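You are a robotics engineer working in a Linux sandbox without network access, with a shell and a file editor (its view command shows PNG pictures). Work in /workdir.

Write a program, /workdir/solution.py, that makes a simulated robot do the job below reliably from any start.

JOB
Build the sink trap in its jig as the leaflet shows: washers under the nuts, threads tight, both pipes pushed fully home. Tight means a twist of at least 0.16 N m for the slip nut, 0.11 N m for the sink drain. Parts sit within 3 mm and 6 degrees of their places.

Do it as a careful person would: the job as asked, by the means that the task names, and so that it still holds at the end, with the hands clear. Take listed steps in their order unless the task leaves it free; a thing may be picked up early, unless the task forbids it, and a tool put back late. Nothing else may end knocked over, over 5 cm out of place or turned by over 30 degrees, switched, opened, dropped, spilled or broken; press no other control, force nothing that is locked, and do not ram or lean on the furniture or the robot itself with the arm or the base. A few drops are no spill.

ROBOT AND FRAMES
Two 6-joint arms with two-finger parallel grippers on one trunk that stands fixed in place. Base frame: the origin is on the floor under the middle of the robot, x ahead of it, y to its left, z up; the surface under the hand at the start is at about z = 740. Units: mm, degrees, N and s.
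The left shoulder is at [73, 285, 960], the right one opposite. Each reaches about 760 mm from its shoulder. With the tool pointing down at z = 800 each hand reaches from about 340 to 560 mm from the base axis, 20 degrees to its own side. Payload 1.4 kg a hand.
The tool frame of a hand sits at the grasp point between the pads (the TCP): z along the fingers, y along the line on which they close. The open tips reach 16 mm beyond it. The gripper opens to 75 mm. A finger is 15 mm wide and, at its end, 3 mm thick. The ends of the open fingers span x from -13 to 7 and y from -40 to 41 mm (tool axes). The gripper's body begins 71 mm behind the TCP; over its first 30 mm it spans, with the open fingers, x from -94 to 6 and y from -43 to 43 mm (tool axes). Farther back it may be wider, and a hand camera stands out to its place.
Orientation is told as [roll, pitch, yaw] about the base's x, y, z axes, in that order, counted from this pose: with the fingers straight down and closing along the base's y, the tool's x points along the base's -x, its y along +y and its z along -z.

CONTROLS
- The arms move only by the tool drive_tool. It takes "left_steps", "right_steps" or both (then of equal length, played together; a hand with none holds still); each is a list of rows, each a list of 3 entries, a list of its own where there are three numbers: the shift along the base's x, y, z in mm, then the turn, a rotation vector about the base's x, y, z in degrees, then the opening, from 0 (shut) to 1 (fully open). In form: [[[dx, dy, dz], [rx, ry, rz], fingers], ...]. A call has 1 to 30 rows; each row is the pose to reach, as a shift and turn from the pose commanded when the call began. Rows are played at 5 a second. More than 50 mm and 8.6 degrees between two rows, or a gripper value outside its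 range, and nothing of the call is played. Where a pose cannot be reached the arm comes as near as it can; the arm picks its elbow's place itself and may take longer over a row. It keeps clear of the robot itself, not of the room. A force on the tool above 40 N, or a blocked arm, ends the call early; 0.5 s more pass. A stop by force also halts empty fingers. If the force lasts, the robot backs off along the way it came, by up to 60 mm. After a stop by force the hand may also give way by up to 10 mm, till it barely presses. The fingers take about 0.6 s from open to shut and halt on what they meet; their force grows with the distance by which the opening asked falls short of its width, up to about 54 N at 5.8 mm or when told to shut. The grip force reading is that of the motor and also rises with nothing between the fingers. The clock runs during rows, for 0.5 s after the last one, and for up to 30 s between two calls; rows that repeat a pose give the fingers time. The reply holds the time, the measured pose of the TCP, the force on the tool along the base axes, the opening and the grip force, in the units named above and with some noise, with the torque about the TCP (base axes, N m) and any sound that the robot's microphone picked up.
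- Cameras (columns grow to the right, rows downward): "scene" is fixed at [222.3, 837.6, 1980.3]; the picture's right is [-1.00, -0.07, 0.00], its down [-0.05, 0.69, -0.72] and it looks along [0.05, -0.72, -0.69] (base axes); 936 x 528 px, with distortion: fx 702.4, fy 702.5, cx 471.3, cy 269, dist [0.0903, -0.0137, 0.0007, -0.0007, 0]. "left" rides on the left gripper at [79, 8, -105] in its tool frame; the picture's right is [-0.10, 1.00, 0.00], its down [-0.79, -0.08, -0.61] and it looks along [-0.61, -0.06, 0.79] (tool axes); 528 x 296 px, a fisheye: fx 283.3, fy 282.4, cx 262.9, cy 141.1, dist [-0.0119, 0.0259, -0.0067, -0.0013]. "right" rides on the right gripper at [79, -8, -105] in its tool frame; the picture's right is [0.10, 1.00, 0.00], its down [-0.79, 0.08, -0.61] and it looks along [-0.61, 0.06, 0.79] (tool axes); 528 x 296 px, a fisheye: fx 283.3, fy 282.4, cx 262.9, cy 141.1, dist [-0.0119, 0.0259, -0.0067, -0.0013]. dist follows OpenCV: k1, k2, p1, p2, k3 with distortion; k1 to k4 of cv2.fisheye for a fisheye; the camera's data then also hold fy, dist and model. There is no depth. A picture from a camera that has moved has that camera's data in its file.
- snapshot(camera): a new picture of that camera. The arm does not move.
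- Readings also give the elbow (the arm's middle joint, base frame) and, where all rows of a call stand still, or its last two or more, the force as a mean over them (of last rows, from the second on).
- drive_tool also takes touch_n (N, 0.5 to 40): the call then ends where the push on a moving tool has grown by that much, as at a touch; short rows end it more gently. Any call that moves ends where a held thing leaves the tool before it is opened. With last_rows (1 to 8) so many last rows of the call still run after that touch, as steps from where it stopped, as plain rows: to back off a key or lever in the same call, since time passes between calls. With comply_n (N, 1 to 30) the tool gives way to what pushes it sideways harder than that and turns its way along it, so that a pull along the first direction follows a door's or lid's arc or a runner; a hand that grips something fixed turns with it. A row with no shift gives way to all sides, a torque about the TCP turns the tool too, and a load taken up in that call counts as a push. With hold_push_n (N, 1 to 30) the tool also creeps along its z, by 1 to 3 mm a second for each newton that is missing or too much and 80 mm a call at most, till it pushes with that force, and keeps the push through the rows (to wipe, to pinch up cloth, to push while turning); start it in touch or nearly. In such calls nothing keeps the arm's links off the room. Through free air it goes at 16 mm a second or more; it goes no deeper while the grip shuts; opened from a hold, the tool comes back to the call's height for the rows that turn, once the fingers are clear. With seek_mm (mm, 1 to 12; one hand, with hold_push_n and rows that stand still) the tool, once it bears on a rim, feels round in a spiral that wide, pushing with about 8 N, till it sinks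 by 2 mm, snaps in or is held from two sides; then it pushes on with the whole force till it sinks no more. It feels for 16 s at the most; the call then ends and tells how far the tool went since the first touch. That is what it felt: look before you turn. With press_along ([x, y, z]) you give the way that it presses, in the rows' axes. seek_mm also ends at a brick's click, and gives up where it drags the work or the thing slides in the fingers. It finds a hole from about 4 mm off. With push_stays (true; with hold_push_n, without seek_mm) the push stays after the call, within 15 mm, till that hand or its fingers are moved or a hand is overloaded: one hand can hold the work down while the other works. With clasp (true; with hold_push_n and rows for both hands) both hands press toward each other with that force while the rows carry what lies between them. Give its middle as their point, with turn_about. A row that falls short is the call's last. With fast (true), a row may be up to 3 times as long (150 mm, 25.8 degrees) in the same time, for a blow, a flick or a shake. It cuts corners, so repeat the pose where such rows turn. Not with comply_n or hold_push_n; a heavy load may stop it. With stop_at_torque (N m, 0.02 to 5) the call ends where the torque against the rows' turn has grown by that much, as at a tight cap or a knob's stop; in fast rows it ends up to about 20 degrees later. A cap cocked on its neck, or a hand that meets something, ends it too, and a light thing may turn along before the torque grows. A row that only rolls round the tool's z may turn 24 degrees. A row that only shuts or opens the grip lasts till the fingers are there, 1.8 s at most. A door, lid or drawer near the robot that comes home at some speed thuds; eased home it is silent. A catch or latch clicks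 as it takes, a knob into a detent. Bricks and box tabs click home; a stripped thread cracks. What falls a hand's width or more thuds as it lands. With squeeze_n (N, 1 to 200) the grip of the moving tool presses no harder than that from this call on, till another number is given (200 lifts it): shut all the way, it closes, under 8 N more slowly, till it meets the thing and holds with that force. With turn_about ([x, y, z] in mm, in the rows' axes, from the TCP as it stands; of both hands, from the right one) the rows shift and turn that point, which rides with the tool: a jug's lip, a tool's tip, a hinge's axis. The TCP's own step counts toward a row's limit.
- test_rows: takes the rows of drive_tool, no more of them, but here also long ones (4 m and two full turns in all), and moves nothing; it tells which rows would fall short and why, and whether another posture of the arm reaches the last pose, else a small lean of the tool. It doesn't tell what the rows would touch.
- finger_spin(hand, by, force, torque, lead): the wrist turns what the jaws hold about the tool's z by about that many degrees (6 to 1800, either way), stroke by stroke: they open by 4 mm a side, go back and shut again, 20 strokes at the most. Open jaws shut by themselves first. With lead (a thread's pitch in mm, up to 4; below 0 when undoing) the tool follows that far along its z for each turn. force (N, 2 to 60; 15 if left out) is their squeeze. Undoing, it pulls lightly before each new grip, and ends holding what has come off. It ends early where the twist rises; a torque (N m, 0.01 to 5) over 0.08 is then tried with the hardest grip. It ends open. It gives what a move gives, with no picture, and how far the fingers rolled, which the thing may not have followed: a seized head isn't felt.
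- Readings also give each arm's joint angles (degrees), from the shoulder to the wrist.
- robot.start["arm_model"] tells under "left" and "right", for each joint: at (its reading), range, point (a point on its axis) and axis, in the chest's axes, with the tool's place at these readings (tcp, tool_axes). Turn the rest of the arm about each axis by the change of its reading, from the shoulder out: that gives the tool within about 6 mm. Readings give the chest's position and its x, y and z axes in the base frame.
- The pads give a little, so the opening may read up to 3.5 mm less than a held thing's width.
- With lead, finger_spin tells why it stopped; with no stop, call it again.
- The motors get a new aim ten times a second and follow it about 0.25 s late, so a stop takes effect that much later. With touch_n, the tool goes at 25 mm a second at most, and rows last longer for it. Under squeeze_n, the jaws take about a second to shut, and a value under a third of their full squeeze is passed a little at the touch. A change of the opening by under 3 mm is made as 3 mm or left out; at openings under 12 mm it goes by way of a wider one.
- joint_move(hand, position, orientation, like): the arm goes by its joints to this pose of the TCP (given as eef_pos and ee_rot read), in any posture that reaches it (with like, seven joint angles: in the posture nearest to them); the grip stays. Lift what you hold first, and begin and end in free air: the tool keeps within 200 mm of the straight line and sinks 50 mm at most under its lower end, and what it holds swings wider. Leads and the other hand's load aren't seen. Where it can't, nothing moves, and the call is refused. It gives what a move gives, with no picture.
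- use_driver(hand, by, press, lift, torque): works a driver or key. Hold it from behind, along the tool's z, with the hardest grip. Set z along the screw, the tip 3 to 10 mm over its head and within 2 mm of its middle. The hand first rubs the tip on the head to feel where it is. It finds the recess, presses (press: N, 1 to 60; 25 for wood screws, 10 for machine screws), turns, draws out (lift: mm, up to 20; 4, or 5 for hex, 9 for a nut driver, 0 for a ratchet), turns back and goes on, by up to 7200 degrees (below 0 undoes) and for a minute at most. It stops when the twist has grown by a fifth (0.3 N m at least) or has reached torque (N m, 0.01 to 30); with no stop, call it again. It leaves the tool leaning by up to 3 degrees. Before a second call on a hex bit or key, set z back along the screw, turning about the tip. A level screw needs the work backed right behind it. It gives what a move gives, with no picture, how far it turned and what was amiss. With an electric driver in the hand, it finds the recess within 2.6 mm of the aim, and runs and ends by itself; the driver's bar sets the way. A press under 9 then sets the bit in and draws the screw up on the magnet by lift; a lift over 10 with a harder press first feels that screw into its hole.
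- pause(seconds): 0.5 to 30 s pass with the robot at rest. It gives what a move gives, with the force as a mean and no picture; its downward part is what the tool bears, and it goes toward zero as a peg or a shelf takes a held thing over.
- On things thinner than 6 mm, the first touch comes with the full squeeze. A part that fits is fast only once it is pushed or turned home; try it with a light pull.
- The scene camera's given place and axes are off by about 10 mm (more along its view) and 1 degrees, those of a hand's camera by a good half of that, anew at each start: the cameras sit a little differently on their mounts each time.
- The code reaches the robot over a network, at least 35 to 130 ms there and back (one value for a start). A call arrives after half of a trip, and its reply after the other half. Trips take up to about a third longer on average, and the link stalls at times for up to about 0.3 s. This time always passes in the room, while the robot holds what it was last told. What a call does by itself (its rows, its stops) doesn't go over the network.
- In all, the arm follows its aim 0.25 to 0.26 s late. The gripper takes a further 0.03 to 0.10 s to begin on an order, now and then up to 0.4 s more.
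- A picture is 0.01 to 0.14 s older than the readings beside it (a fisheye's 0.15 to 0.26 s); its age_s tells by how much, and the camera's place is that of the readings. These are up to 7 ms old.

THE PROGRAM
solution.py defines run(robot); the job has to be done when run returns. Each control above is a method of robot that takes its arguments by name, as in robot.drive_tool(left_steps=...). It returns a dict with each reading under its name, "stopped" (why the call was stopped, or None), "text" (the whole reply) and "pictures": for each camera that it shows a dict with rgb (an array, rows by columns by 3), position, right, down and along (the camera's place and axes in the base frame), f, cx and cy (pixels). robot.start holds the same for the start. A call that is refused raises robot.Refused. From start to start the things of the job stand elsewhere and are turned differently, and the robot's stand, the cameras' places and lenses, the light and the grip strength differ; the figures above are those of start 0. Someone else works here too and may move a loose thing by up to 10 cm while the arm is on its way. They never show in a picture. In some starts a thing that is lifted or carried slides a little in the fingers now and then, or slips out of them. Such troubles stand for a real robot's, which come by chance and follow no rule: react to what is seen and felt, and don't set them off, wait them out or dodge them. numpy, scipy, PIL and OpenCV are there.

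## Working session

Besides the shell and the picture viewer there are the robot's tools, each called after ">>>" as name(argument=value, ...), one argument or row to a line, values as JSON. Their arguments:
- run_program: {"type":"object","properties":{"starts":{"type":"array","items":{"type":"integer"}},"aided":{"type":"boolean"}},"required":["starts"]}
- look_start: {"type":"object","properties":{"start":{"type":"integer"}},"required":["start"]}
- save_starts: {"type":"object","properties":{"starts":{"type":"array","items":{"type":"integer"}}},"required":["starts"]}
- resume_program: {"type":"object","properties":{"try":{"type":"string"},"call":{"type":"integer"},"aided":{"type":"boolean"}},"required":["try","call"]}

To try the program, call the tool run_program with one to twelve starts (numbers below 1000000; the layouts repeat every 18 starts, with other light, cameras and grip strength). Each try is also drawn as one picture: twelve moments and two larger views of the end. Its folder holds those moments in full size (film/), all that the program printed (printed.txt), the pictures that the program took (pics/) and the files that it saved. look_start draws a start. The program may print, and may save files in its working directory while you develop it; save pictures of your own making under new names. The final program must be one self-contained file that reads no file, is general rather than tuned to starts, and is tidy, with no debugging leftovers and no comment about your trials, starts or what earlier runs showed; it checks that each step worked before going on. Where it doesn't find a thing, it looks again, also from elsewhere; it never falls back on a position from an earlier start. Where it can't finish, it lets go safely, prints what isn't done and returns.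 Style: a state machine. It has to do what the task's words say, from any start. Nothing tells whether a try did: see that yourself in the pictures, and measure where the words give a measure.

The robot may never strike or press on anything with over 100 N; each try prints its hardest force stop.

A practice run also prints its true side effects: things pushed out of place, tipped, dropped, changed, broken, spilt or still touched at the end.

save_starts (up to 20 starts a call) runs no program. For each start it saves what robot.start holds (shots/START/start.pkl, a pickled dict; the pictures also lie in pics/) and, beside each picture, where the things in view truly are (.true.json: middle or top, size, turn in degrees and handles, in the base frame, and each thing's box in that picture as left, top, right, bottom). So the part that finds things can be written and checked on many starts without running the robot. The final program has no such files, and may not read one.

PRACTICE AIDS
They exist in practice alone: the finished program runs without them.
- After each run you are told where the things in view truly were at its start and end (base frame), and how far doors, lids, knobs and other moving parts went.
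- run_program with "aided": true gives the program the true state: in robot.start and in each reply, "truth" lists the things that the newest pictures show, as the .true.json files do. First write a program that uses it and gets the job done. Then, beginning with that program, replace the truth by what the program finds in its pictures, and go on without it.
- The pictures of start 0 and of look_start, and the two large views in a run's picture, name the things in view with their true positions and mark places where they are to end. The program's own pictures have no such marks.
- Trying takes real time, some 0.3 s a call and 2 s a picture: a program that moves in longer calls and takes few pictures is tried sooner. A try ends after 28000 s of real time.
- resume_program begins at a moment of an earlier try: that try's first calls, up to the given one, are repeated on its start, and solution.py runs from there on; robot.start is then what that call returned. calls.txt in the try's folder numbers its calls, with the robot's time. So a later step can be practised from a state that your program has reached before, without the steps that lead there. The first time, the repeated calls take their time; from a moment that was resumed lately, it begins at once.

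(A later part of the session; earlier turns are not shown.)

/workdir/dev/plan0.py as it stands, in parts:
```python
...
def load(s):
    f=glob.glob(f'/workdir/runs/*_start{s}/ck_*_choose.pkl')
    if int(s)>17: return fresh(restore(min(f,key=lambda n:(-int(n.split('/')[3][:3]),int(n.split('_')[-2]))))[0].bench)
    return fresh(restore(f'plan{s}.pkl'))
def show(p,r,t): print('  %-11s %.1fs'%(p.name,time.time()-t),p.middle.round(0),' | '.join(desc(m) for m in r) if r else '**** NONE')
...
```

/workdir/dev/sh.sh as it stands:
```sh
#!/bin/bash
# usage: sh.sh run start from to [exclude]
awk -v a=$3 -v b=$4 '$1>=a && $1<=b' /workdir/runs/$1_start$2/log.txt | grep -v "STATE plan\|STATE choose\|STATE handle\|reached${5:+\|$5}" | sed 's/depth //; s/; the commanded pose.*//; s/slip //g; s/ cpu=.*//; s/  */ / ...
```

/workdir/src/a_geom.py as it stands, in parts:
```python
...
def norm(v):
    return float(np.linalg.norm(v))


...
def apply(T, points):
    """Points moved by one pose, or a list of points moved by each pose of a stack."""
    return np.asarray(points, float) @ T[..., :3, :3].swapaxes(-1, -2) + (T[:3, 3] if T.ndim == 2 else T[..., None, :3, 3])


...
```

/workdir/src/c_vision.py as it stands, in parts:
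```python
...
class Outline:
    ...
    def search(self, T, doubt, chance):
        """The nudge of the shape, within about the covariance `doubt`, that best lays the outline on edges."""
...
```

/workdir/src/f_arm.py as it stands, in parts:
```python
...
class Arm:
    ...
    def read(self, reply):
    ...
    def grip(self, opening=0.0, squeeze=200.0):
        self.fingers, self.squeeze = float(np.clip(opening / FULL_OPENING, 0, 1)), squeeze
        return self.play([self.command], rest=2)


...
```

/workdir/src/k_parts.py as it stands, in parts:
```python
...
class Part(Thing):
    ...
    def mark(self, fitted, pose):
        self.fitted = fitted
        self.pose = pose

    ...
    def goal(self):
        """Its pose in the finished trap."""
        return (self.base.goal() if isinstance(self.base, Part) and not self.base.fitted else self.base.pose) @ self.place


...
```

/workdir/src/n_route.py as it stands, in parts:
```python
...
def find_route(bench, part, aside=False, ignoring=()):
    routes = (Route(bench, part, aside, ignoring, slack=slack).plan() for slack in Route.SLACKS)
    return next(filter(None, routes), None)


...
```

```bash
cd /workdir/dev; for s in 93 65; do echo == $s; grep -n "STATE insert" ../runs/070_start$s/log.txt | head; done; python - <<'E'
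import glob,re
# for each insert: the gauge lines and depth progress up to first shaken
for d in sorted(glob.glob('/workdir/runs/070_start*')):
    L=open(d+'/log.txt').read().split('\n')
    for i,l in enumerate(L):
        if 'STATE insert' in l:
            j=i+1
            while j<len(L) and 'STATE' not in L[j]: j+=1
            seg=L[i+1:j]
            adv=[re.search(r'depth (\S+)',x).group(1) for x in seg if 'advance' in x]
            looks=[re.search(r'depth (\S+) side (\S+)',x).groups() for x in seg if ' look ' in x]
            sup=[re.findall(r'(\w+) (\d\.\d\d)/(\d+)',x) for x in seg if '#gauge' in x]
            def st(s):
                s=[(n,float(a),int(c)) for n,a,c in s if int(c)>20 and n!='jig'][:-1]
                return sum(c*(a-.45) for n,a,c in s)/max(sum(c for n,a,c in s),1)
            print(d[-3:],l.split()[0],l.split()[3][:4],'adv',' '.join(adv),'| side',' '.join(x[1] for x in looks),'| last',looks[-1][0] if looks else '', '| sup',' '.join('%.2f'%(st(s)+.45) for s in sup[:6]))
E
```

```text
== 93
338:700 STATE insert tailpiece t=1260 cpu=155
407:874 STATE insert tailpiece t=1634 cpu=197
472:976 STATE insert wall arm t=1802 cpu=224
== 65
366:789 STATE insert tailpiece t=1419 cpu=170
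438:968 STATE insert tailpiece t=1773 cpu=213
505:1073 STATE insert wall arm t=1940 cpu=240
101 735 tail adv -36.6 -31.6 | side 0.4 0.5 1.6 0.9 0.9 1.1 | last -2.1 | sup 0.37 0.28 0.65 0.71 0.78 0.77
101 832 wall adv -39.2 -34.9 -33.4 | side 1.1 0.9 1.1 2.1 1.4 1.2 | last -0.8 | sup 0.81 0.84 0.83 0.82 0.81 0.81
103 627 tail adv -41.0 -38.1 -36.6 -35.9 -31.3 | side 1.3 0.5 0.7 0.5 0.4 0.3 | last -0.2 | sup 0.64 0.69 0.61 0.66 0.65 0.64
103 753 wall adv -37.8 -29.8 | side 0.8 0.9 2.1 3.3 1.6 1.0 | last -1.2 | sup 0.88 0.90 0.91 0.91 0.93 0.94
107 649 tail adv -38.8 -35.9 -31.4 | side 1.8 0.4 0.8 1.0 2.4 2.2 | last 0.0 | sup 0.58 0.61 0.64 0.55 0.53 0.59
107 778 wall adv -39.7 -36.2 -34.7 -33.8 | side 0.7 0.3 1.2 2.3 2.2 1.6 1.8 | last -2.8 | sup 0.71 0.71 0.71 0.49 0.61 0.55
t65 789 tail adv -41.5 -39.7 -37.1 -35.1 -34.6 -34.6 -31.2 | side 7.3 7.0 3.4 1.1 2.6 12.9 12.8 | last -3.5 | sup 0.41 0.32 0.29 0.27 0.55 0.52
t65 968 tail adv -40.8 -37.3 -33.8 | side 0.5 0.5 1.1 6.1 0.7 0.7 | last -0.8 | sup 0.69 0.72 0.81 0.55 0.74 0.73
t65 1073 wall adv -37.1 -33.4 | side 0.3 0.2 0.5 2.7 2.7 3.1 | last -0.8 | sup 0.89 0.88 0.88 0.83 0.78 0.78
t91 742 tail adv -44.8 -41.5 -38.5 -37.4 -38.4 -34.5 -33.9 | side 0.7 0.6 0.7 3.4 1.8 1.4 | last 0.3 | sup 0.81 0.76 0.78 0.49 0.63 0.61
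t91 843 wall adv -42.2 -38.7 -34.1 | side 0.9 1.7 0.5 0.9 3.2 2.0 1.4 | last -0.8 | sup 0.90 0.92 0.91 0.89 0.87 0.93
t92 665 tail adv -35.9 -31.2 | side 0.3 0.6 2.6 0.6 0.8 0.7 | last 1.3 | sup 0.87 0.87 0.90 0.57 0.65 0.66
t92 769 wall adv -37.8 -33.1 | side 1.1 1.0 1.7 4.0 2.3 2.2 2.1 | last 0.3 | sup 0.78 0.83 0.86 0.84 0.95 0.90
t93 700 tail adv -44.1 -43.5 | side 0.5 1.0 1.4 22.9 39.8 44.6 44.7 | last 25.4 | sup 0.86 0.84 0.86 0.69 0.90 0.82
t93 874 tail adv -34.5 | side 0.7 0.4 0.8 1.5 0.5 0.5 | last -0.3 | sup 0.81 0.82 0.74 0.65 0.68 0.70
t93 976 wall adv -36.4 -32.3 | side 0.3 0.1 0.8 2.9 1.4 1.2 | last -1.0 | sup 0.89 0.91 0.89 0.87 0.93 0.94
t95 1414 tail adv -41.3 -39.5 -38.5 -37.3 -36.0 -36.0 -34.8 -34.6 -33.7 | side 1.3 0.3 1.8 2.3 2.3 2.2 2.0 | last -2.1 | sup 0.89 0.90 0.89 0.86 0.90 0.90
t95 1518 wall adv -40.4 -31.1 | side 0.5 0.5 1.3 2.9 1.5 1.4 | last -2.6 | sup 0.90 0.88 0.90 0.90 0.94 0.94
t96 694 tail adv -39.9 -39.0 -38.2 -37.7 -37.1 -35.7 -35.5 -34.5 -33.7 | side 2.7 0.7 1.8 4.4 2.9 3.0 | last -3.6 | sup 0.88 0.83 0.85 0.77 0.80 0.80
t96 805 wall adv -40.7 -38.6 -34.9 -33.1 | side 0.6 0.3 0.7 2.0 1.6 1.7 | last 4.4 | sup 0.97 0.93 0.45 0.45 0.45 0.45
t97 666 tail adv -40.6 -37.8 -35.4 -32.8 | side 0.6 0.6 0.9 2.4 2.2 2.3 | last 0.6 | sup 0.85 0.89 0.93 0.40 0.68 0.71
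t97 763 wall adv -40.5 -36.6 -34.2 | side 0.1 0.2 2.0 3.8 1.5 1.3 | last -2.8 | sup 0.88 0.89 0.88 0.95 0.91 0.92
t98 773 tail adv -40.0 -36.6 -33.6 | side 1.7 1.2 3.2 3.1 1.9 2.3 2.5 | last -1.4 | sup 0.93 0.88 0.91 0.70 0.73 0.89
t98 876 wall adv -40.3 -39.7 -40.0 -37.0 -32.9 | side 1.2 0.2 0.7 2.3 2.0 1.9 | last 4.8 | sup 0.89 0.90 0.92 0.53 0.45 0.45
```

```bash
cd /workdir; cat src/n_route.py; cat dev/plan0.py
```

```text
# ---------------------------------------------------------------- how a part gets from where it is to where it goes

BACK_OFF, LIFT = 45.0, 30.0


class Move(collections.namedtuple('Move', 'kind arm tool grip width opening from_above way', defaults=(None,) * 6)):
    def is_strained(self):
        """Whether it is a pick with the arm all but stretched out."""
        return self.kind == 'pick' and self.arm.links.joints(self.tool)[2] < STRETCHED

    def backed(self, tool, distance=BACK_OFF):
        """The pose of the empty hand on its way to or from the part."""
        return shift(np.multiply.outer(distance, UP)) @ tool if self.from_above else drawn_back(tool, distance)


def posture_cost(q, least=5.0):
    """How awkward joint angles are; infinite within `least` degrees of a limit."""
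    margin = joint_margin(q)
    cost = (2 * np.maximum(15 - margin, 0) + 0.6 * np.maximum(80 - q[..., 2], 0) + 1.2 * np.maximum(62 - q[..., 2], 0)
            + 4 * np.maximum(44 - q[..., 2], 0) + 0.2 * np.abs(q[..., 4] - 90) + 0.04 * np.abs(q[..., 5]))
    return np.where(margin > least, cost, np.inf)


def drawn_back(tool, distance=BACK_OFF):
    return tool @ shift(np.multiply.outer(distance, -UP))


class Route:
    """Plans the picks, hand-overs and rests on the table that bring one part home, or out of the way.

    slack is by how many mm and degrees it may fall short of the usual clearances; at its utmost, picks may be strained.
    """
    PICK, PASS, PUT, DOUBT = 30.0, 110.0, 70.0, 12.0
    SLACKS = (0.0, 2.5, 4.4, 4.5)

    def __init__(self, bench, part, aside=False, ignoring=(), supposing=(), slack=0.0):
        self.bench, self.part, self.aside, self.slack = bench, part, aside, slack
        self.things = bench.things(part, *ignoring) + [TRUNK, *supposing]
        self.grips, self.widths, self.costs = part.grips, part.widths, part.grip_costs
        self.holder = bench.holder(part)
        if self.holder:
            self.grips = np.concatenate([self.grips, [inv(self.holder.hold)]])
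            self.widths, self.costs = np.append(self.widths, self.holder.width), np.append(self.costs, 0.0)
        self.rests = self.resting_places() + [part.pose]
        self.goal = part.goal()
        self.homing = {arm: self.homing_costs(arm) for arm in bench.arms}

    def plan(self):
        start = (self.holder, len(self.grips) - 1) if self.holder else (None, -1)
        return cheapest_route(start, self.moves, lambda state: state == 'home' or (self.aside and state[0] is None and state[1] >= 0), 900)

    def resting_places(self):
        part, places = self.part, []
        for spot in self.bench.free_spots(part, self.aside):
            for tilt in part.tilts[:1] if part.is_round else part.tilts:
                yaws = range(0, 360, 45) if tilt % 180 else [0]
                places += [shift(spot) @ rot_z(yaw) @ part.resting(tilt) for yaw in yaws]
        return places

    def is_held(self, arm, g):
        """Whether this is the grip that the arm has now, which is judged more mildly."""
        return self.holder is arm and g == len(self.grips) - 1

    # -- what is in reach

    def reach_costs(self, arm, pose, away, g=slice(None), turned=IDENTITY):
        """Costs, by grip and spin, of holding the part at a pose, moving it by `away` and drawing the hand back."""
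        tools = pose @ self.part.spins @ self.grips[g][..., None, :, :]
        least = 2.0 if self.is_held(arm, g) else 5.0 - self.slack
        cost = posture_cost(arm.links.joints(tools), least)
        usable = np.isfinite(cost)
        further = [shift(away) @ tools[usable], drawn_back(tools[usable])]
        if turned is not IDENTITY:
            further.append(pose @ turned @ inv(pose) @ tools[usable])
        cost[usable] = (cost[usable] + sum(posture_cost(arm.links.joints(T), least) for T in further)) / (1 + len(further))
        return tools, cost

    def homing_cost(self, arm, g=slice(None)):
        """As reach_costs, for the part's place; grips are dearer the less the camera sees of the joint."""
        part = self.part
        tools, cost = self.reach_costs(arm, self.goal, -part.run * self.goal[:3, :3] @ part.way, g, part.turned)
        seen = apply(inv(self.grips[g] @ arm.seat), [part.in_sight])[..., 0, :]
        off = np.degrees(np.arctan2(np.abs(seen[..., :2]), seen[..., 2:]))
        unseen = 3 * np.maximum(off - [30, 20], 0) + 25 * np.maximum(off - [45, 28.5], 0)
        aslant = np.degrees(np.arccos(np.clip(np.abs(self.grips[g][..., :3, 2] @ part.way), 0, 1)))
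        return tools, cost + (unseen.sum(-1) + 0.4 * np.maximum(aslant - 25, 0) + self.costs[g])[..., None]

    def homing_costs(self, arm):
        costs = self.homing_cost(arm)[1].min(1)
        if self.holder is arm:
            costs[-1] = self.homing_cost(arm, len(costs) - 1)[1].min()
        return costs + (np.inf if self.aside else 0.0)

    def estimate(self, arm):
        """For each grip, a guess of the cost still to come."""
        best = min(costs.min() for costs in self.homing.values())
        return np.full(len(self.grips), self.PUT) if self.aside else np.minimum(self.homing[arm], best + self.PASS + 25)

    # -- what has room

    def room_for(self, move, pose, away, least):
        """Test a grip on the part at a pose. Returns a cost and the move with the best way to come or go, or None."""
        arm, tool, width = move.arm, move.tool, move.width
        things = self.things + self.bench.parked_arm(arm.other)
        carried = arm.links.joints(shift(np.outer([0, 0.3, 0.6, 1], away)) @ tool)
        if gaps(arm_balls(arm, carried, hand_balls(arm.side, width + 3)), things).min() < least:
            return None
        resting, lifted = gaps(arm_balls(arm, carried[[0, -1]], load_balls(self.part, inv(tool) @ pose)), things)
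        if lifted < (min(1.0, resting + 5) - self.slack if move.kind == 'pick' else 1.0):
            return None
        things, options = things + [Thing('itself', self.part.shape, pose=pose)], []
        for from_above in (False, True)[:2 if move.kind == 'pick' else 1]:
            empty = arm.links.joints(move._replace(from_above=from_above).backed(tool, np.linspace(0, BACK_OFF, 7)))
            for play in (22, 14, 8) if joint_margin(empty).min() > 1 else ():
                opening = min(width + play, FULL_OPENING)
                balls = arm_balls(arm, empty, hand_balls(arm.side, opening))
                gap = gaps(balls, things)
                bulk = gaps(balls[:, balls[0, :, 3] > 7], things).min() if gap.min() > least and gap[-1] > 8 else -np.inf
                if bulk > 4 - 2 * self.slack:
                    cost = 4 * max(5 - gap.min(), 0) + 3 * max(12 - bulk, 0) + 0.5 * (22 - play) + 15 * from_above
                    options.append((cost, move._replace(opening=opening, from_above=from_above)))
            if any(cost < 25 for cost, _ in options):
                break
        return min(options, key=lambda option: option[0], default=None)

    def test(self, kind, arm, g, pose):
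        away = LIFT * UP if kind != 'place' else -self.part.run * pose[:3, :3] @ self.part.way
        tools, costs = self.homing_cost(arm, g) if kind == 'place' else self.reach_costs(arm, pose, away, g)
        least_cost, costs = costs.min(), costs + self.bench.distaste(arm, arm.links.joints(tools))
        results, least = [], -2.5 if self.is_held(arm, g) else 0.7 - self.slack
        for s in np.argsort(costs)[:18:1 if self.part.is_round and kind == 'pick' else 3]:
            move = Move(kind, arm, tools[s], inv(pose) @ tools[s] if kind == 'pick' else self.grips[g], self.widths[g])
            allowed = np.isfinite(costs[s]) and (self.slack == self.SLACKS[-1] or not move.is_strained())
            room = self.room_for(move, pose, away, least) if allowed else None
            if room:
                results.append((costs[s] - least_cost + room[0] - self.DOUBT, room[1]))
                if room[0] < 15 or len(results) > 3:
                    break
        return min(results, key=lambda result: result[0], default=None)

    def test_pass(self, giver, g, h):
        """Find where the giver, with grip g, can hold out the part for the other hand to take with grip h."""
        taker, options = giver.other, []
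        openings = [min(self.widths[k] + 20, FULL_OPENING) for k in (g, h)]
        for spin in self.part.spins[::3]:
            across = inv(self.grips[g]) @ spin @ self.grips[h]
            backs = np.linspace(0, BACK_OFF, 4)
            apart = min(ball_gap(moved_balls(drawn_back(across, backs), hand_balls(taker.side, openings[1])), hand_balls(giver.side, self.widths[g])),
                        ball_gap(moved_balls(drawn_back(IDENTITY, backs), hand_balls(giver.side, openings[0])),
                                 moved_balls(across, hand_balls(taker.side, self.widths[h]))))
            if apart > 5:
                tools, costs = self.bench.meeting_places(giver)
                costs = costs + posture_cost(taker.links.joints(tools @ across), 8) + 3 * max(14 - apart, 0)
                options += [(costs[i], tools[i], across, spin) for i in np.argsort(costs)[:10] if np.isfinite(costs[i])]
        for cost, tool, across, spin in sorted(options, key=lambda option: option[0])[:14]:
            giving, taking = giver.links.joints(drawn_back(tool, backs)), taker.links.joints(drawn_back(tool @ across, backs))
            if min(joint_margin(giving).min(), joint_margin(taking).min()) < 5:
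                continue
            load = load_balls(self.part, inv(self.grips[g]))
            first, second = arm_balls(giver, giving, hand_balls(giver.side, 75)), arm_balls(taker, taking, hand_balls(taker.side, 75))
            bulky = first[0, :, 3] > 20
            if (min(gaps(balls, self.things).min() for balls in (first, second, moved_balls(tool, load))) > 30
                    and min(ball_gap(first[:, bulky], second[0]), ball_gap(second[:, bulky], first[0])) > 20):
                return cost - 25 - self.DOUBT, Move('pass', taker, tool, spin @ self.grips[h], self.widths[h], openings[1])
        return None

    def moves(self, state):
        arm, k = state
        if arm is None:
            for arm in self.bench.arms:
                costs, rest = self.reach_costs(arm, self.rests[k], LIFT * UP)[1].min(1) + self.costs, self.estimate(arm)
                for g in np.flatnonzero(np.isfinite(costs[:len(self.part.grips)])):
                    yield self.PICK + costs[g] + self.DOUBT, rest[g], (arm, g), functools.partial(self.test, 'pick', arm, g, self.rests[k])
            return
        if np.isfinite(self.homing[arm][k]):
            yield self.homing[arm][k] + self.DOUBT, 0.0, 'home', functools.partial(self.test, 'place', arm, k, self.goal)
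        if (self.part.passable or self.slack > 4) and not self.aside:
            rest = self.estimate(arm.other)[:len(self.part.grips)]
            for h in np.argsort(rest + self.bench.chance.uniform(0, 30, len(rest)))[:150]:
                if np.isinf(self.homing[arm.other][h]) or self.can_place(arm.other, h):
                    yield self.PASS + 25 + self.costs[h] + self.DOUBT, rest[h], (arm.other, h), functools.partial(self.test_pass, arm, k, h)
        rest = 0.0 if self.aside else self.PICK + min(self.estimate(arm).min(), self.estimate(arm.other).min()) + 25
        costs = self.reach_costs(arm, np.array(self.rests[:-1])[:, None], LIFT * UP, k)[1].min(1) if len(self.rests) > 1 else []
        for r in np.flatnonzero(np.isfinite(costs)):
            yield self.PUT + costs[r] + self.DOUBT, rest, (None, r), functools.partial(self.test, 'put', arm, k, self.rests[r])

    @functools.lru_cache(maxsize=None)
    def can_place(self, arm, g):
        return self.test('place', arm, g, self.goal) is not None


def find_route(bench, part, aside=False, ignoring=()):
    routes = (Route(bench, part, aside, ignoring, slack=slack).plan() for slack in Route.SLACKS)
    return next(filter(None, routes), None)


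def drag_ways(bench, part, length=70.0):
    """The clear ways over the table that bring a part nearer to a free spot, with how much nearer."""
    ways, spots = apply(rot_z(np.arange(0.0, 360.0, 15.0)), [(length, 0, 0)])[:, 0], bench.free_spots(part, True)
    if not spots:
        return []
    gains = cdist([part.middle], spots).min() - cdist(part.middle + ways, spots).min(1)
    swept = shift(np.multiply.outer(np.linspace(0, 1, 8), ways) + 4 * UP) @ part.pose
    room = gaps_to_each(load_balls(part, swept), bench.things(part))[1:]
    clear = np.all(room > np.minimum(room[:, :1] - 0.5, 8), (0, 1))
    return [(way, gain) for way, gain in zip(ways[clear], gains[clear]) if gain > 0.3 * length]


def find_drag(bench, part, count=60000):
    """A move that sets the shut fingertips into a flat ring which cannot well be picked up, and draws it away; or None."""
    height = 2 * part.shape.middle[2]
    if part.shape not in (NUT, FLANGE, WASHER, GASKET) or abs(part.pose[2, 2]) < 0.95 or part.middle[2] > TABLE_Z + height:
        return None
    ways, chance, options = drag_ways(bench, part), bench.chance, []
    for arm in bench.arms:
        things, balls = bench.obstacles(arm, part, as_parked=True), hand_balls(arm.side, 0.0)
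        tilts, tips = chance.uniform(0, 62, count), chance.uniform([-6, -6, -8], [6, 6, -4.5], (count, 3))
        turns = outward(heading(part.middle - arm.links.base) + chance.uniform(-60, 60, count), tilts, chance.uniform(-120, 120, count))
        tools = shift(part.middle + height / 2 * UP + tips) @ turns @ shift(-np.array(FINGERTIP))
        Q = arm.links.joints(tools)
        costs = posture_cost(Q) + 0.5 * tilts + bench.distaste(arm, Q)
        usable = np.flatnonzero(np.isfinite(costs))[:6000]
        tools, costs = tools[usable], costs[usable]
        free = gaps(moved_balls(shift(np.outer((0, 5, 10, 20), UP))[:, None] @ tools, balls), [Thing('itself', part.shape, pose=part.pose)]).min(0)
        room = gaps(moved_balls(tools, balls), things)
        costs += np.where((free > 1.5) & (room > 1.5), 5 * np.maximum(4 - free, 0) + 4 * np.maximum(8 - room, 0), np.inf)
        for k in np.argsort(costs)[:min(25, np.isfinite(costs).sum())]:
            for way, gain in ways:
                steps = np.vstack([np.outer((0, 0.3, 0.6, 1), way), np.outer((0.3, 0.6, 1), BACK_OFF * UP), [way + LIFT * UP]])
                Q = arm.links.joints(shift(steps) @ tools[k])
                if joint_margin(Q).min() > 3 and gaps(arm_balls(arm, Q, balls), things).min() > 1.0:
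                    options.append((costs[k] - gain, Move('drag', arm, tools[k], inv(part.pose) @ tools[k], 0.0, 0.0, True, way)))
    return min(options, key=lambda option: option[0], default=(None, None))[1]


def will_be_barred(bench, part):
    """Whether the trap, as it will stand when the part's turn comes, would keep both hands from it."""
    earlier = bench.parts[:bench.parts.index(part)]
    trap = [Thing(other.name, other.shape, pose=shift(beside) @ other.goal()) for other in earlier
            for beside in np.outer((-8, 8), bench.jig.pose[:3, 0] + bench.jig.pose[:3, 1])]
    return bool(earlier) and not Route(bench, part, True, earlier, trap).plan()
from ck import *
class Mock:
    Refused=KeyError
    start=pickle.load(open('/workdir/shots/0/start.pkl','rb'))
def fresh(old):
    job=Job(Mock()); b=job.bench
    def pose(t): return t.__dict__.get('pose',t.__dict__.get('local'))
    for n in ('jig','leaflet','board','pegs'): getattr(b,n).pose=pose(getattr(old,n))
    for p,o in zip(b.parts,old.parts): p.pose=pose(o)
    b.pegs.pose=b.board.pose@rot_z(0 if b.board.pose[:3,0]@b.jig.pose[:3,0]>0 else 180)
    b.bare_spots=old.bare_spots
    for a in b.arms: a.q=a.command=PARKED.copy()
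    return job
def load(s):
    f=glob.glob(f'/workdir/runs/*_start{s}/ck_*_choose.pkl')
    if int(s)>17: return fresh(restore(min(f,key=lambda n:(-int(n.split('/')[3][:3]),int(n.split('_')[-2]))))[0].bench)
    return fresh(restore(f'plan{s}.pkl'))
def show(p,r,t): print('  %-11s %.1fs'%(p.name,time.time()-t),p.middle.round(0),' | '.join(desc(m) for m in r) if r else '**** NONE')
def plan_all(job,quiet=False):
    b=job.bench; t=time.time(); job.foresee(); print('  in the way',[p.name for p in job.in_the_way],'%.1fs'%(time.time()-t),'jig',b.jig.middle.round(0))
    for p in job.in_the_way:
        if p is b.parts[0]: continue
        t=time.time(); r=find_route(b,p,True); show(p,r,t)
        if r: p.pose=r[-1].tool@inv(r[-1].grip); print('      ->',p.middle.round(0))
    for p in b.parts:
        t=time.time(); r=find_route(b,p)
        if not(quiet and r): show(p,r,t)
        p.mark(True,p.goal()); p.done=True
if __name__=='__main__':
  for s in sys.argv[1:]: print(s); plan_all(load(s),int(s)>17)
```

```bash
cd /workdir/dev; cat ed.py; cat > tp.py <<'E'
from plan0 import *
for s in sys.argv[1:]:
    job=load(s); b=job.bench
    for p in b.parts[:5]: p.mark(True,p.goal()); p.done=True
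    p=b.parts[5]
    for sight in (12,25):
        p.in_sight=p.mouth+sight*p.way
        t=time.time(); r=find_route(b,p)
        m=r[-1] if r else None
        ang=''
        if m:
            seen=apply(inv(m.grip@m.arm.seat),[p.mouth+12*p.way])[0]; ang=np.degrees(np.arctan2(seen[:2],seen[2])).round(0)
        print(s,sight,ang,end=''); show(p,r,t)
E
python tp.py 65 89 91 92 93 95 96 97 98 101 103 107 2>&1 | cut -c1-190
```

```text
def sub(f,*pairs):
    p='/workdir/src/'+f if '/' not in f else f; s=open(p).read()
    for a,b in zip(pairs[::2],pairs[1::2]):
        assert s.count(a)==1,(f,s.count(a),a[:70])
        s=s.replace(a,b)
    open(p,'w').write(s)
65 12 [-1.  1.]  tailpiece   15.3s [ 492. -148.  766.] pick r z12 t36 j3=120 o8 | put r z12 t30 j3=89 o22 | pick r z55 t45 j3=157 o22 | place r z55 t45 j3=76 o22
65 25 [-1.  1.]  tailpiece   14.9s [ 492. -148.  766.] pick r z12 t36 j3=120 o8 | put r z12 t30 j3=89 o22 | pick r z55 t45 j3=157 o22 | place r z55 t45 j3=76 o22
89 12 [-1.  1.]  tailpiece   1.2s [ 378. -600.  756.] pick r z54 t45 j3=89 o22 | place r z55 t45 j3=104 o22
89 25 [-1.  1.]  tailpiece   1.1s [ 378. -600.  756.] pick r z54 t45 j3=89 o22 | place r z55 t45 j3=104 o22
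91 12 [-2.  7.]  tailpiece   0.6s [ 663. -180.  756.] pick r z72 t30 j3=56 o22 | place r z72 t60 j3=61 o22
91 25 [-2.  7.]  tailpiece   0.5s [ 663. -180.  756.] pick r z72 t30 j3=56 o22 | place r z72 t60 j3=61 o22
92 12   tailpiece   57.9s [ 427. -257.  770.] **** NONE
92 25 [2. 8.]  tailpiece   11.5s [ 427. -257.  770.] pick r z55 t8 j3=87 o22 | put r z55 t7 j3=98 o22 | pick l z55 t22 j3=125 o22 | place l z55 t67 j3=79 o22
93 12 [1. 1.]  tailpiece   12.4s [ 612. -288.  743.] pick r z31 t7 j3=47 o14 | put r z31 t12 j3=147 o22 | pick l z55 t45 j3=110 o22 | place l z55 t45 j3=78 o22
93 25 [1. 1.]  tailpiece   12.2s [ 612. -288.  743.] pick r z31 t7 j3=47 o14 | put r z31 t12 j3=147 o22 | pick l z55 t45 j3=110 o22 | place l z55 t45 j3=78 o22
95 12 [ -2. -24.]  tailpiece   7.1s [ 551. -493.  756.] pick r z12 t22 j3=81 o22 | pass>l z55 | place l z55 t37 j3=71 o22
95 25 [ -2. -24.]  tailpiece   7.6s [ 551. -493.  756.] pick r z12 t22 j3=81 o22 | pass>l z55 | place l z55 t37 j3=71 o22
96 12 [ -2. -27.]  tailpiece   4.8s [ 651. -281.  756.] pick r z11 t37 j3=74 o22 | put r z12 t37 j3=114 o22 | pick l z55 t37 j3=157 o22 | place l z55 t52 j3=102 o22
96 25 [1. 1.]  tailpiece   4.6s [ 651. -281.  756.] pick r z11 t37 j3=74 o22 | put r z12 t37 j3=157 o22 | pick l z54 t45 j3=127 o22 | place l z55 t45 j3=67 o22
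97 12 [ -2. -27.]  tailpiece   4.7s [ 647. -106.  756.] pick r z72 t37 j3=70 o22 | put r z72 t37 j3=113 o22 | pick l z55 t37 j3=99 o22 | place l z55 t52 j3=118 o22
97 25 [1. 2.]  tailpiece   7.1s [ 647. -106.  756.] pick r z30 t37 j3=46 o22 | pass>l z72 | place l z72 t45 j3=86 o22
98 12 [  3. -30.]  tailpiece   0.9s [ 381. -450.  756.] pick r z55 t22 j3=66 o22 | place r z55 t67 j3=112 o22
98 25 [-2.  7.]  tailpiece   7.9s [ 381. -450.  756.] pick r z29 t0 j3=104 o22 | put r z30 t0 j3=94 o22 | pick r z72 t30 j3=96 o22 | place r z72 t60 j3=66 o22
101 12   tailpiece   14.5s [ 493. -148.  766.] **** NONE
101 25   tailpiece   15.8s [ 493. -148.  766.] **** NONE
103 12 [-1.  1.]  tailpiece   1.9s [ 395. -531.  756.] pick r z54 t45 j3=113 o22 | place r z55 t45 j3=77 o22
103 25 [-1.  1.]  tailpiece   1.6s [ 395. -531.  756.] pick r z54 t45 j3=113 o22 | place r z55 t45 j3=77 o22
107 12 [-2.  8.]  tailpiece   1.4s [ 379. -599.  756.] pick r z54 t23 j3=89 o14 | place r z55 t67 j3=109 o22
107 25 [-2.  8.]  tailpiece   1.2s [ 379. -599.  756.] pick r z54 t23 j3=89 o14 | place r z55 t67 j3=109 o22
```

```bash
cd /workdir/dev; for s in 65 89 91 92 93 95 96 97 98 101 103 107; do echo "$s: $(grep -h "STATE push_home wall\|STATE swing_back\| spin \|snap" ../runs/070_start$s/log.txt | sed 's/^[0-9]* //; s/STATE //; s/ t=.*//; s/spin //; s/SOUND.*/SNAP/; s/push_home wall arm/PH/; s/swing_back.*/SB/' | tr '\n' ' ' | cut -c1-300)"; done; grep -n "STATE swing_back" ../runs/070_start97/log.txt | head -3
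```

```text
65: SNAP PH -0.33 SNAP 
89: 
91: SNAP PH 0.01 SNAP 
92: SNAP PH -0.25 SNAP 
93: SNAP PH -0.38 SNAP 
95: SNAP PH 0.42 SNAP 
96: SNAP PH -0.63 SNAP 
97: SNAP PH -2.32 -1.38 -0.11 SNAP SB 2.92 2.34 2.35 2.31 2.3 SB 2.58 2.36 2.24 2.16 2.1 SB 2.73 2.56 2.51 2.49 2.47 SB 2.52 2.16 2.08 2.01 1.99 SB 2.86 2.34 2.29 2.28 2.21 SB 2.7 2.27 2.17 2.2 2.08 SB 2.44 2.12 2.14 2.04 2.06 
98: SNAP PH -0.88 -0.55 SNAP 
101: SNAP PH -0.15 SNAP 
103: SNAP PH -0.99 -0.27 SNAP 
107: SNAP PH -0.43 SNAP 
720:1244 STATE swing_back trap bend t=2204 cpu=271
748:1296 STATE swing_back trap bend t=2271 cpu=281
776:1350 STATE swing_back trap bend t=2338 cpu=288
```

```bash
cd /workdir; grep -n "STIFFNESS" src/e_kin.py; W=170 bash dev/sh.sh 070 97 1244 1296 | head -32; grep -n " push " runs/070_start97/log.txt | tail -8 | cut -c1-170
```

```text
11:STIFFNESS = np.radians([80.0, 80.0, 80.0, 10.0, 10.0, 10.0])  # N m per degree
95:    torque = gravity - [0, 9, 5, 0, 0, 0] - STIFFNESS * lead
1244 #gauge l jig 0.95/452 bend 0.99/129 washer 0.00/1 washer 0.00/1 nut 0.81/80 nut 0.86/96 tailpiece 0.75/16 arm 0.94/80 flange 0.22/9 gasket 0.00/0 drain 0.70/10 strai
1244 #watched 2 [ 4.1 0.2 -0.2 0.4 -3.8 -0.7]
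1244 EXAMINED trap bend 0.3 0.4 3.9 bend [ 4.1 0.2 -0.2 0.4 -3.8 -0.7] bend 510 75 817 y-90 t4
1244 STATE swing_back trap bend t=2204
1244 grasp 428.45 left 35.29 32.0 0
1248 #gauge l jig 1.00/83 bend 0.00/0 washer 0.00/0 washer 0.00/5 nut 0.00/0 nut 0.74/42 tailpiece 0.00/0 arm 0.87/118 flange 0.63/115 gasket 0.00/0 drain 0.00/0 strainer
1250 #gauge l jig 0.99/77 bend 0.00/0 washer 0.00/0 washer 0.00/8 nut 0.00/0 nut 0.84/51 tailpiece 0.00/0 arm 0.92/118 flange 0.48/128 gasket 0.00/0 drain 0.00/0 strainer
1253 #gauge l jig 0.95/92 bend 0.00/0 washer 0.00/0 washer 0.00/11 nut 0.00/0 nut 0.81/62 tailpiece 0.00/0 arm 0.88/121 flange 0.70/123 gasket 0.00/0 drain 0.00/0 straine
1258 #gauge l jig 0.96/97 bend 0.00/0 washer 0.00/0 washer 0.00/12 nut 0.00/0 nut 0.86/66 tailpiece 0.00/0 arm 0.86/78 flange 0.40/84 gasket 0.00/0 drain 0.00/0 strainer 
1258 spin 2.92
1263 #gauge l jig 0.94/99 bend 0.00/0 washer 0.00/0 washer 0.00/12 nut 0.00/0 nut 0.70/66 tailpiece 0.00/0 arm 0.84/80 flange 0.51/86 gasket 0.00/0 drain 0.00/0 strainer 
1263 spin 2.34
1268 #gauge l jig 0.96/98 bend 0.00/0 washer 0.00/0 washer 0.00/13 nut 0.00/0 nut 0.83/66 tailpiece 0.00/0 arm 0.91/79 flange 0.44/85 gasket 0.00/0 drain 0.00/0 strainer 
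1268 spin 2.35
1273 #gauge l jig 0.96/98 bend 0.00/0 washer 0.00/0 washer 0.00/13 nut 0.00/0 nut 0.68/65 tailpiece 0.00/0 arm 0.85/80 flange 0.57/86 gasket 0.00/0 drain 0.00/0 strainer 
1273 spin 2.31
1278 #gauge l jig 0.94/99 bend 0.00/0 washer 0.00/0 washer 0.00/13 nut 0.00/0 nut 0.83/65 tailpiece 0.00/0 arm 0.91/76 flange 0.49/83 gasket 0.00/0 drain 0.00/0 strainer 
1278 spin 2.3
1283 #gauge l jig 0.91/98 bend 0.00/0 washer 0.00/0 washer 0.00/13 nut 0.00/0 nut 0.72/65 tailpiece 0.00/0 arm 0.86/80 flange 0.56/84 gasket 0.00/0 drain 0.00/0 strainer 
1286 #gauge l jig 0.97/69 bend 0.00/0 washer 0.00/0 washer 0.00/8 nut 0.00/0 nut 1.00/44 tailpiece 0.00/0 arm 0.91/116 flange 0.50/129 gasket 0.00/0 drain 0.00/0 strainer
1286 STATE inspect trap bend t=2250
1288 #gauge l jig 0.97/67 bend 1.00/15 washer 0.00/0 washer 0.00/6 nut 0.00/0 nut 0.66/106 tailpiece 0.00/0 arm 0.91/100 flange 0.57/97 gasket 0.00/0 drain 0.86/91 strain
1288 #watched 1 [-0.1 -0. -0.6 -0.8 -0.1 3. ]
1290 #gauge l jig 0.91/274 bend 0.94/106 washer 0.00/0 washer 0.00/2 nut 0.81/78 nut 0.80/79 tailpiece 0.73/22 arm 0.84/92 flange 0.15/26 gasket 0.00/0 drain 0.83/82 stra
1290 #watched 2 [-0.1 -0. -0.5 -0.7 -0.1 2.8]
1290 EXAMINED wall arm 0.6 0.3 2.9 bend [ 4.6 -0.6 0.3 -0.3 -4.2 -0.6] arm 512 -30 887 y-88 t4
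1292 #gauge l jig 0.93/419 bend 0.97/149 washer 0.00/0 washer 0.00/2 nut 0.75/53 nut 0.88/67 tailpiece 0.67/15 arm 0.84/81 flange 0.14/101 gasket 0.00/0 drain 0.95/20 str
1292 #watched 1 [ 4.6 -0.9 0.2 -0.3 -3.9 -0.8]
1296 #gauge l jig 0.85/482 bend 0.92/99 washer 0.00/1 washer 0.00/0 nut 0.78/77 nut 0.67/54 tailpiece 0.60/30 arm 0.83/12 flange 0.56/18 gasket 0.00/0 drain 0.76/140 stra
1296 #watched 2 [ 4.4 -0.5 0.1 -0.2 -4.1 -0.7]
1296 EXAMINED trap bend 0.1 0.4 4.2 bend [ 4.4 -0.5 0.1 -0.2 -4.1 -0.7] bend 510 75 817 y-91 t4
1296 STATE swing_back trap bend t=2271
375:708 push 32.0 False [ 0.  4. 27.] [-0.49 -0.13  0.01] -0.16 [-2.2  2.2 -9.1 -0.2  1.4  0.4]
439:808 push 4.0 True [ 2. -1.  7.] [ 0.11 -0.01 -0.05] -1.44 [ 0.9 -0.2  0.4 -0.  -0.2  0. ]
440:809 push 8.0 True [-1. -0.  8.] [ 0.16  0.   -0.01] -1.44 [ 1.1  0.   0.2  0.1 -0.3 -0. ]
442:811 push 12.0 True [-1. -1. 13.] [0.32 0.   0.02] -1.47 [-0.2  0.2 -0.   0.1  0.  -0. ]
443:812 push 16.0 True [ 2. -3. 19.] [0.43 0.19 0.05] -1.47 [-0.6 -0.1 -0.6  0.1  0.  -0.2]
445:814 push 20.0 True [-1. -2. 20.] [0.32 0.02 0.01] -1.42 [-0.9 -0.2 -1.4  0.1  0.1 -0.1]
447:815 push 24.0 True [-2. -2. 25.] [0.36 0.03 0.02] -1.42 [-1.2 -1.4 -3.3  0.2  0.  -0.2]
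448:815 push 28.0 False [-2. -2. 25.] [0.36 0.03 0.02] -1.42 [-1.2 -1.4 -3.3  0.2  0.  -0.2]
```

```bash
cd /workdir/dev; python - <<'E'
import glob,re,numpy as np
rows=[]
for d in sorted(glob.glob('/workdir/runs/070_start*')):
    L=open(d+'/log.txt').read().split('\n')
    for i,l in enumerate(L):
        if ' spotted ' in l:
            g=[]
            for x in L[i+1:i+8]:
                if '#gauge' in x:
                    v=re.findall(r'\[([^\]]*)\]',x)
                    try: g.append(np.array(v[-1].split(),float))
                    except: pass
                else: 
                    end=x; break
            rows.append((d[-3:],l.split()[0],l.split()[2:4],g,end))
for k in range(3):
    a=np.array([(np.linalg.norm(r[3][k][:3]),np.linalg.norm(r[3][k][3:5]),abs(r[3][k][5])) for r in rows if len(r[3])>k])
    print(k,len(a),np.percentile(a,[50,90,97,100],axis=0).round(1).tolist())
for r in rows:
    if any(np.linalg.norm(g[:3])>4 or np.linalg.norm(g[3:5])>5 for g in r[3]): print(r[0],r[1],r[2],[ (round(np.linalg.norm(g[:3]),1),round(np.linalg.norm(g[3:]),1)) for g in r[3]],r[4][:80])
E
```

```text
0 152 [[0.7, 0.2, 0.0], [2.2, 0.6, 0.2], [3.1, 1.9, 0.6], [9.1, 5.0, 5.3]]
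1 152 [[0.5, 0.1, 0.0], [1.2, 0.3, 0.1], [2.2, 0.7, 0.5], [7.5, 1.8, 1.6]]
2 152 [[0.6, 0.1, 0.0], [1.3, 0.3, 0.2], [2.1, 1.9, 0.5], [4.9, 4.7, 12.4]]
101 1097 ['sink', 'drain'] [(np.float64(9.1), np.float64(5.2)), (np.float64(0.4), np.float64(0.9)), (np.float64(0.9), np.float64(4.9))] 1110   reached 1.72 [-0.9  0.3 -0.4 -0.  -3.3 -0.5]
t65 1318 ['sink', 'drain'] [(np.float64(0.7), np.float64(5.3)), (np.float64(7.5), np.float64(1.0)), (np.float64(2.1), np.float64(2.0))] 1329   reached 0.82 [ 0.9  0.3 -0.3 -0.9 -1.   0.2]
t92 722 ['wall', 'arm'] [(np.float64(4.1), np.float64(2.2)), (np.float64(0.9), np.float64(0.3)), (np.float64(0.8), np.float64(0.1))] 728   reached 0.72 [ 0.8  0.4  0.9 -0.4 -0.1  0.1]
t93 513 ['slip', 'nut'] [(np.float64(0.4), np.float64(0.2)), (np.float64(0.3), np.float64(0.2)), (np.float64(4.9), np.float64(4.6))] 526   reached 0.46 [-0.2 -0.9 -0.3 -0.3 -0.1 -0.1]
t97 125 ['strainer', '0.81'] [(np.float64(0.6), np.float64(0.0)), (np.float64(0.1), np.float64(0.2)), (np.float64(4.7), np.float64(12.8))] 136 STOPPED drive_tool stopped in row 25 (right hand): the force on the tool pas
```

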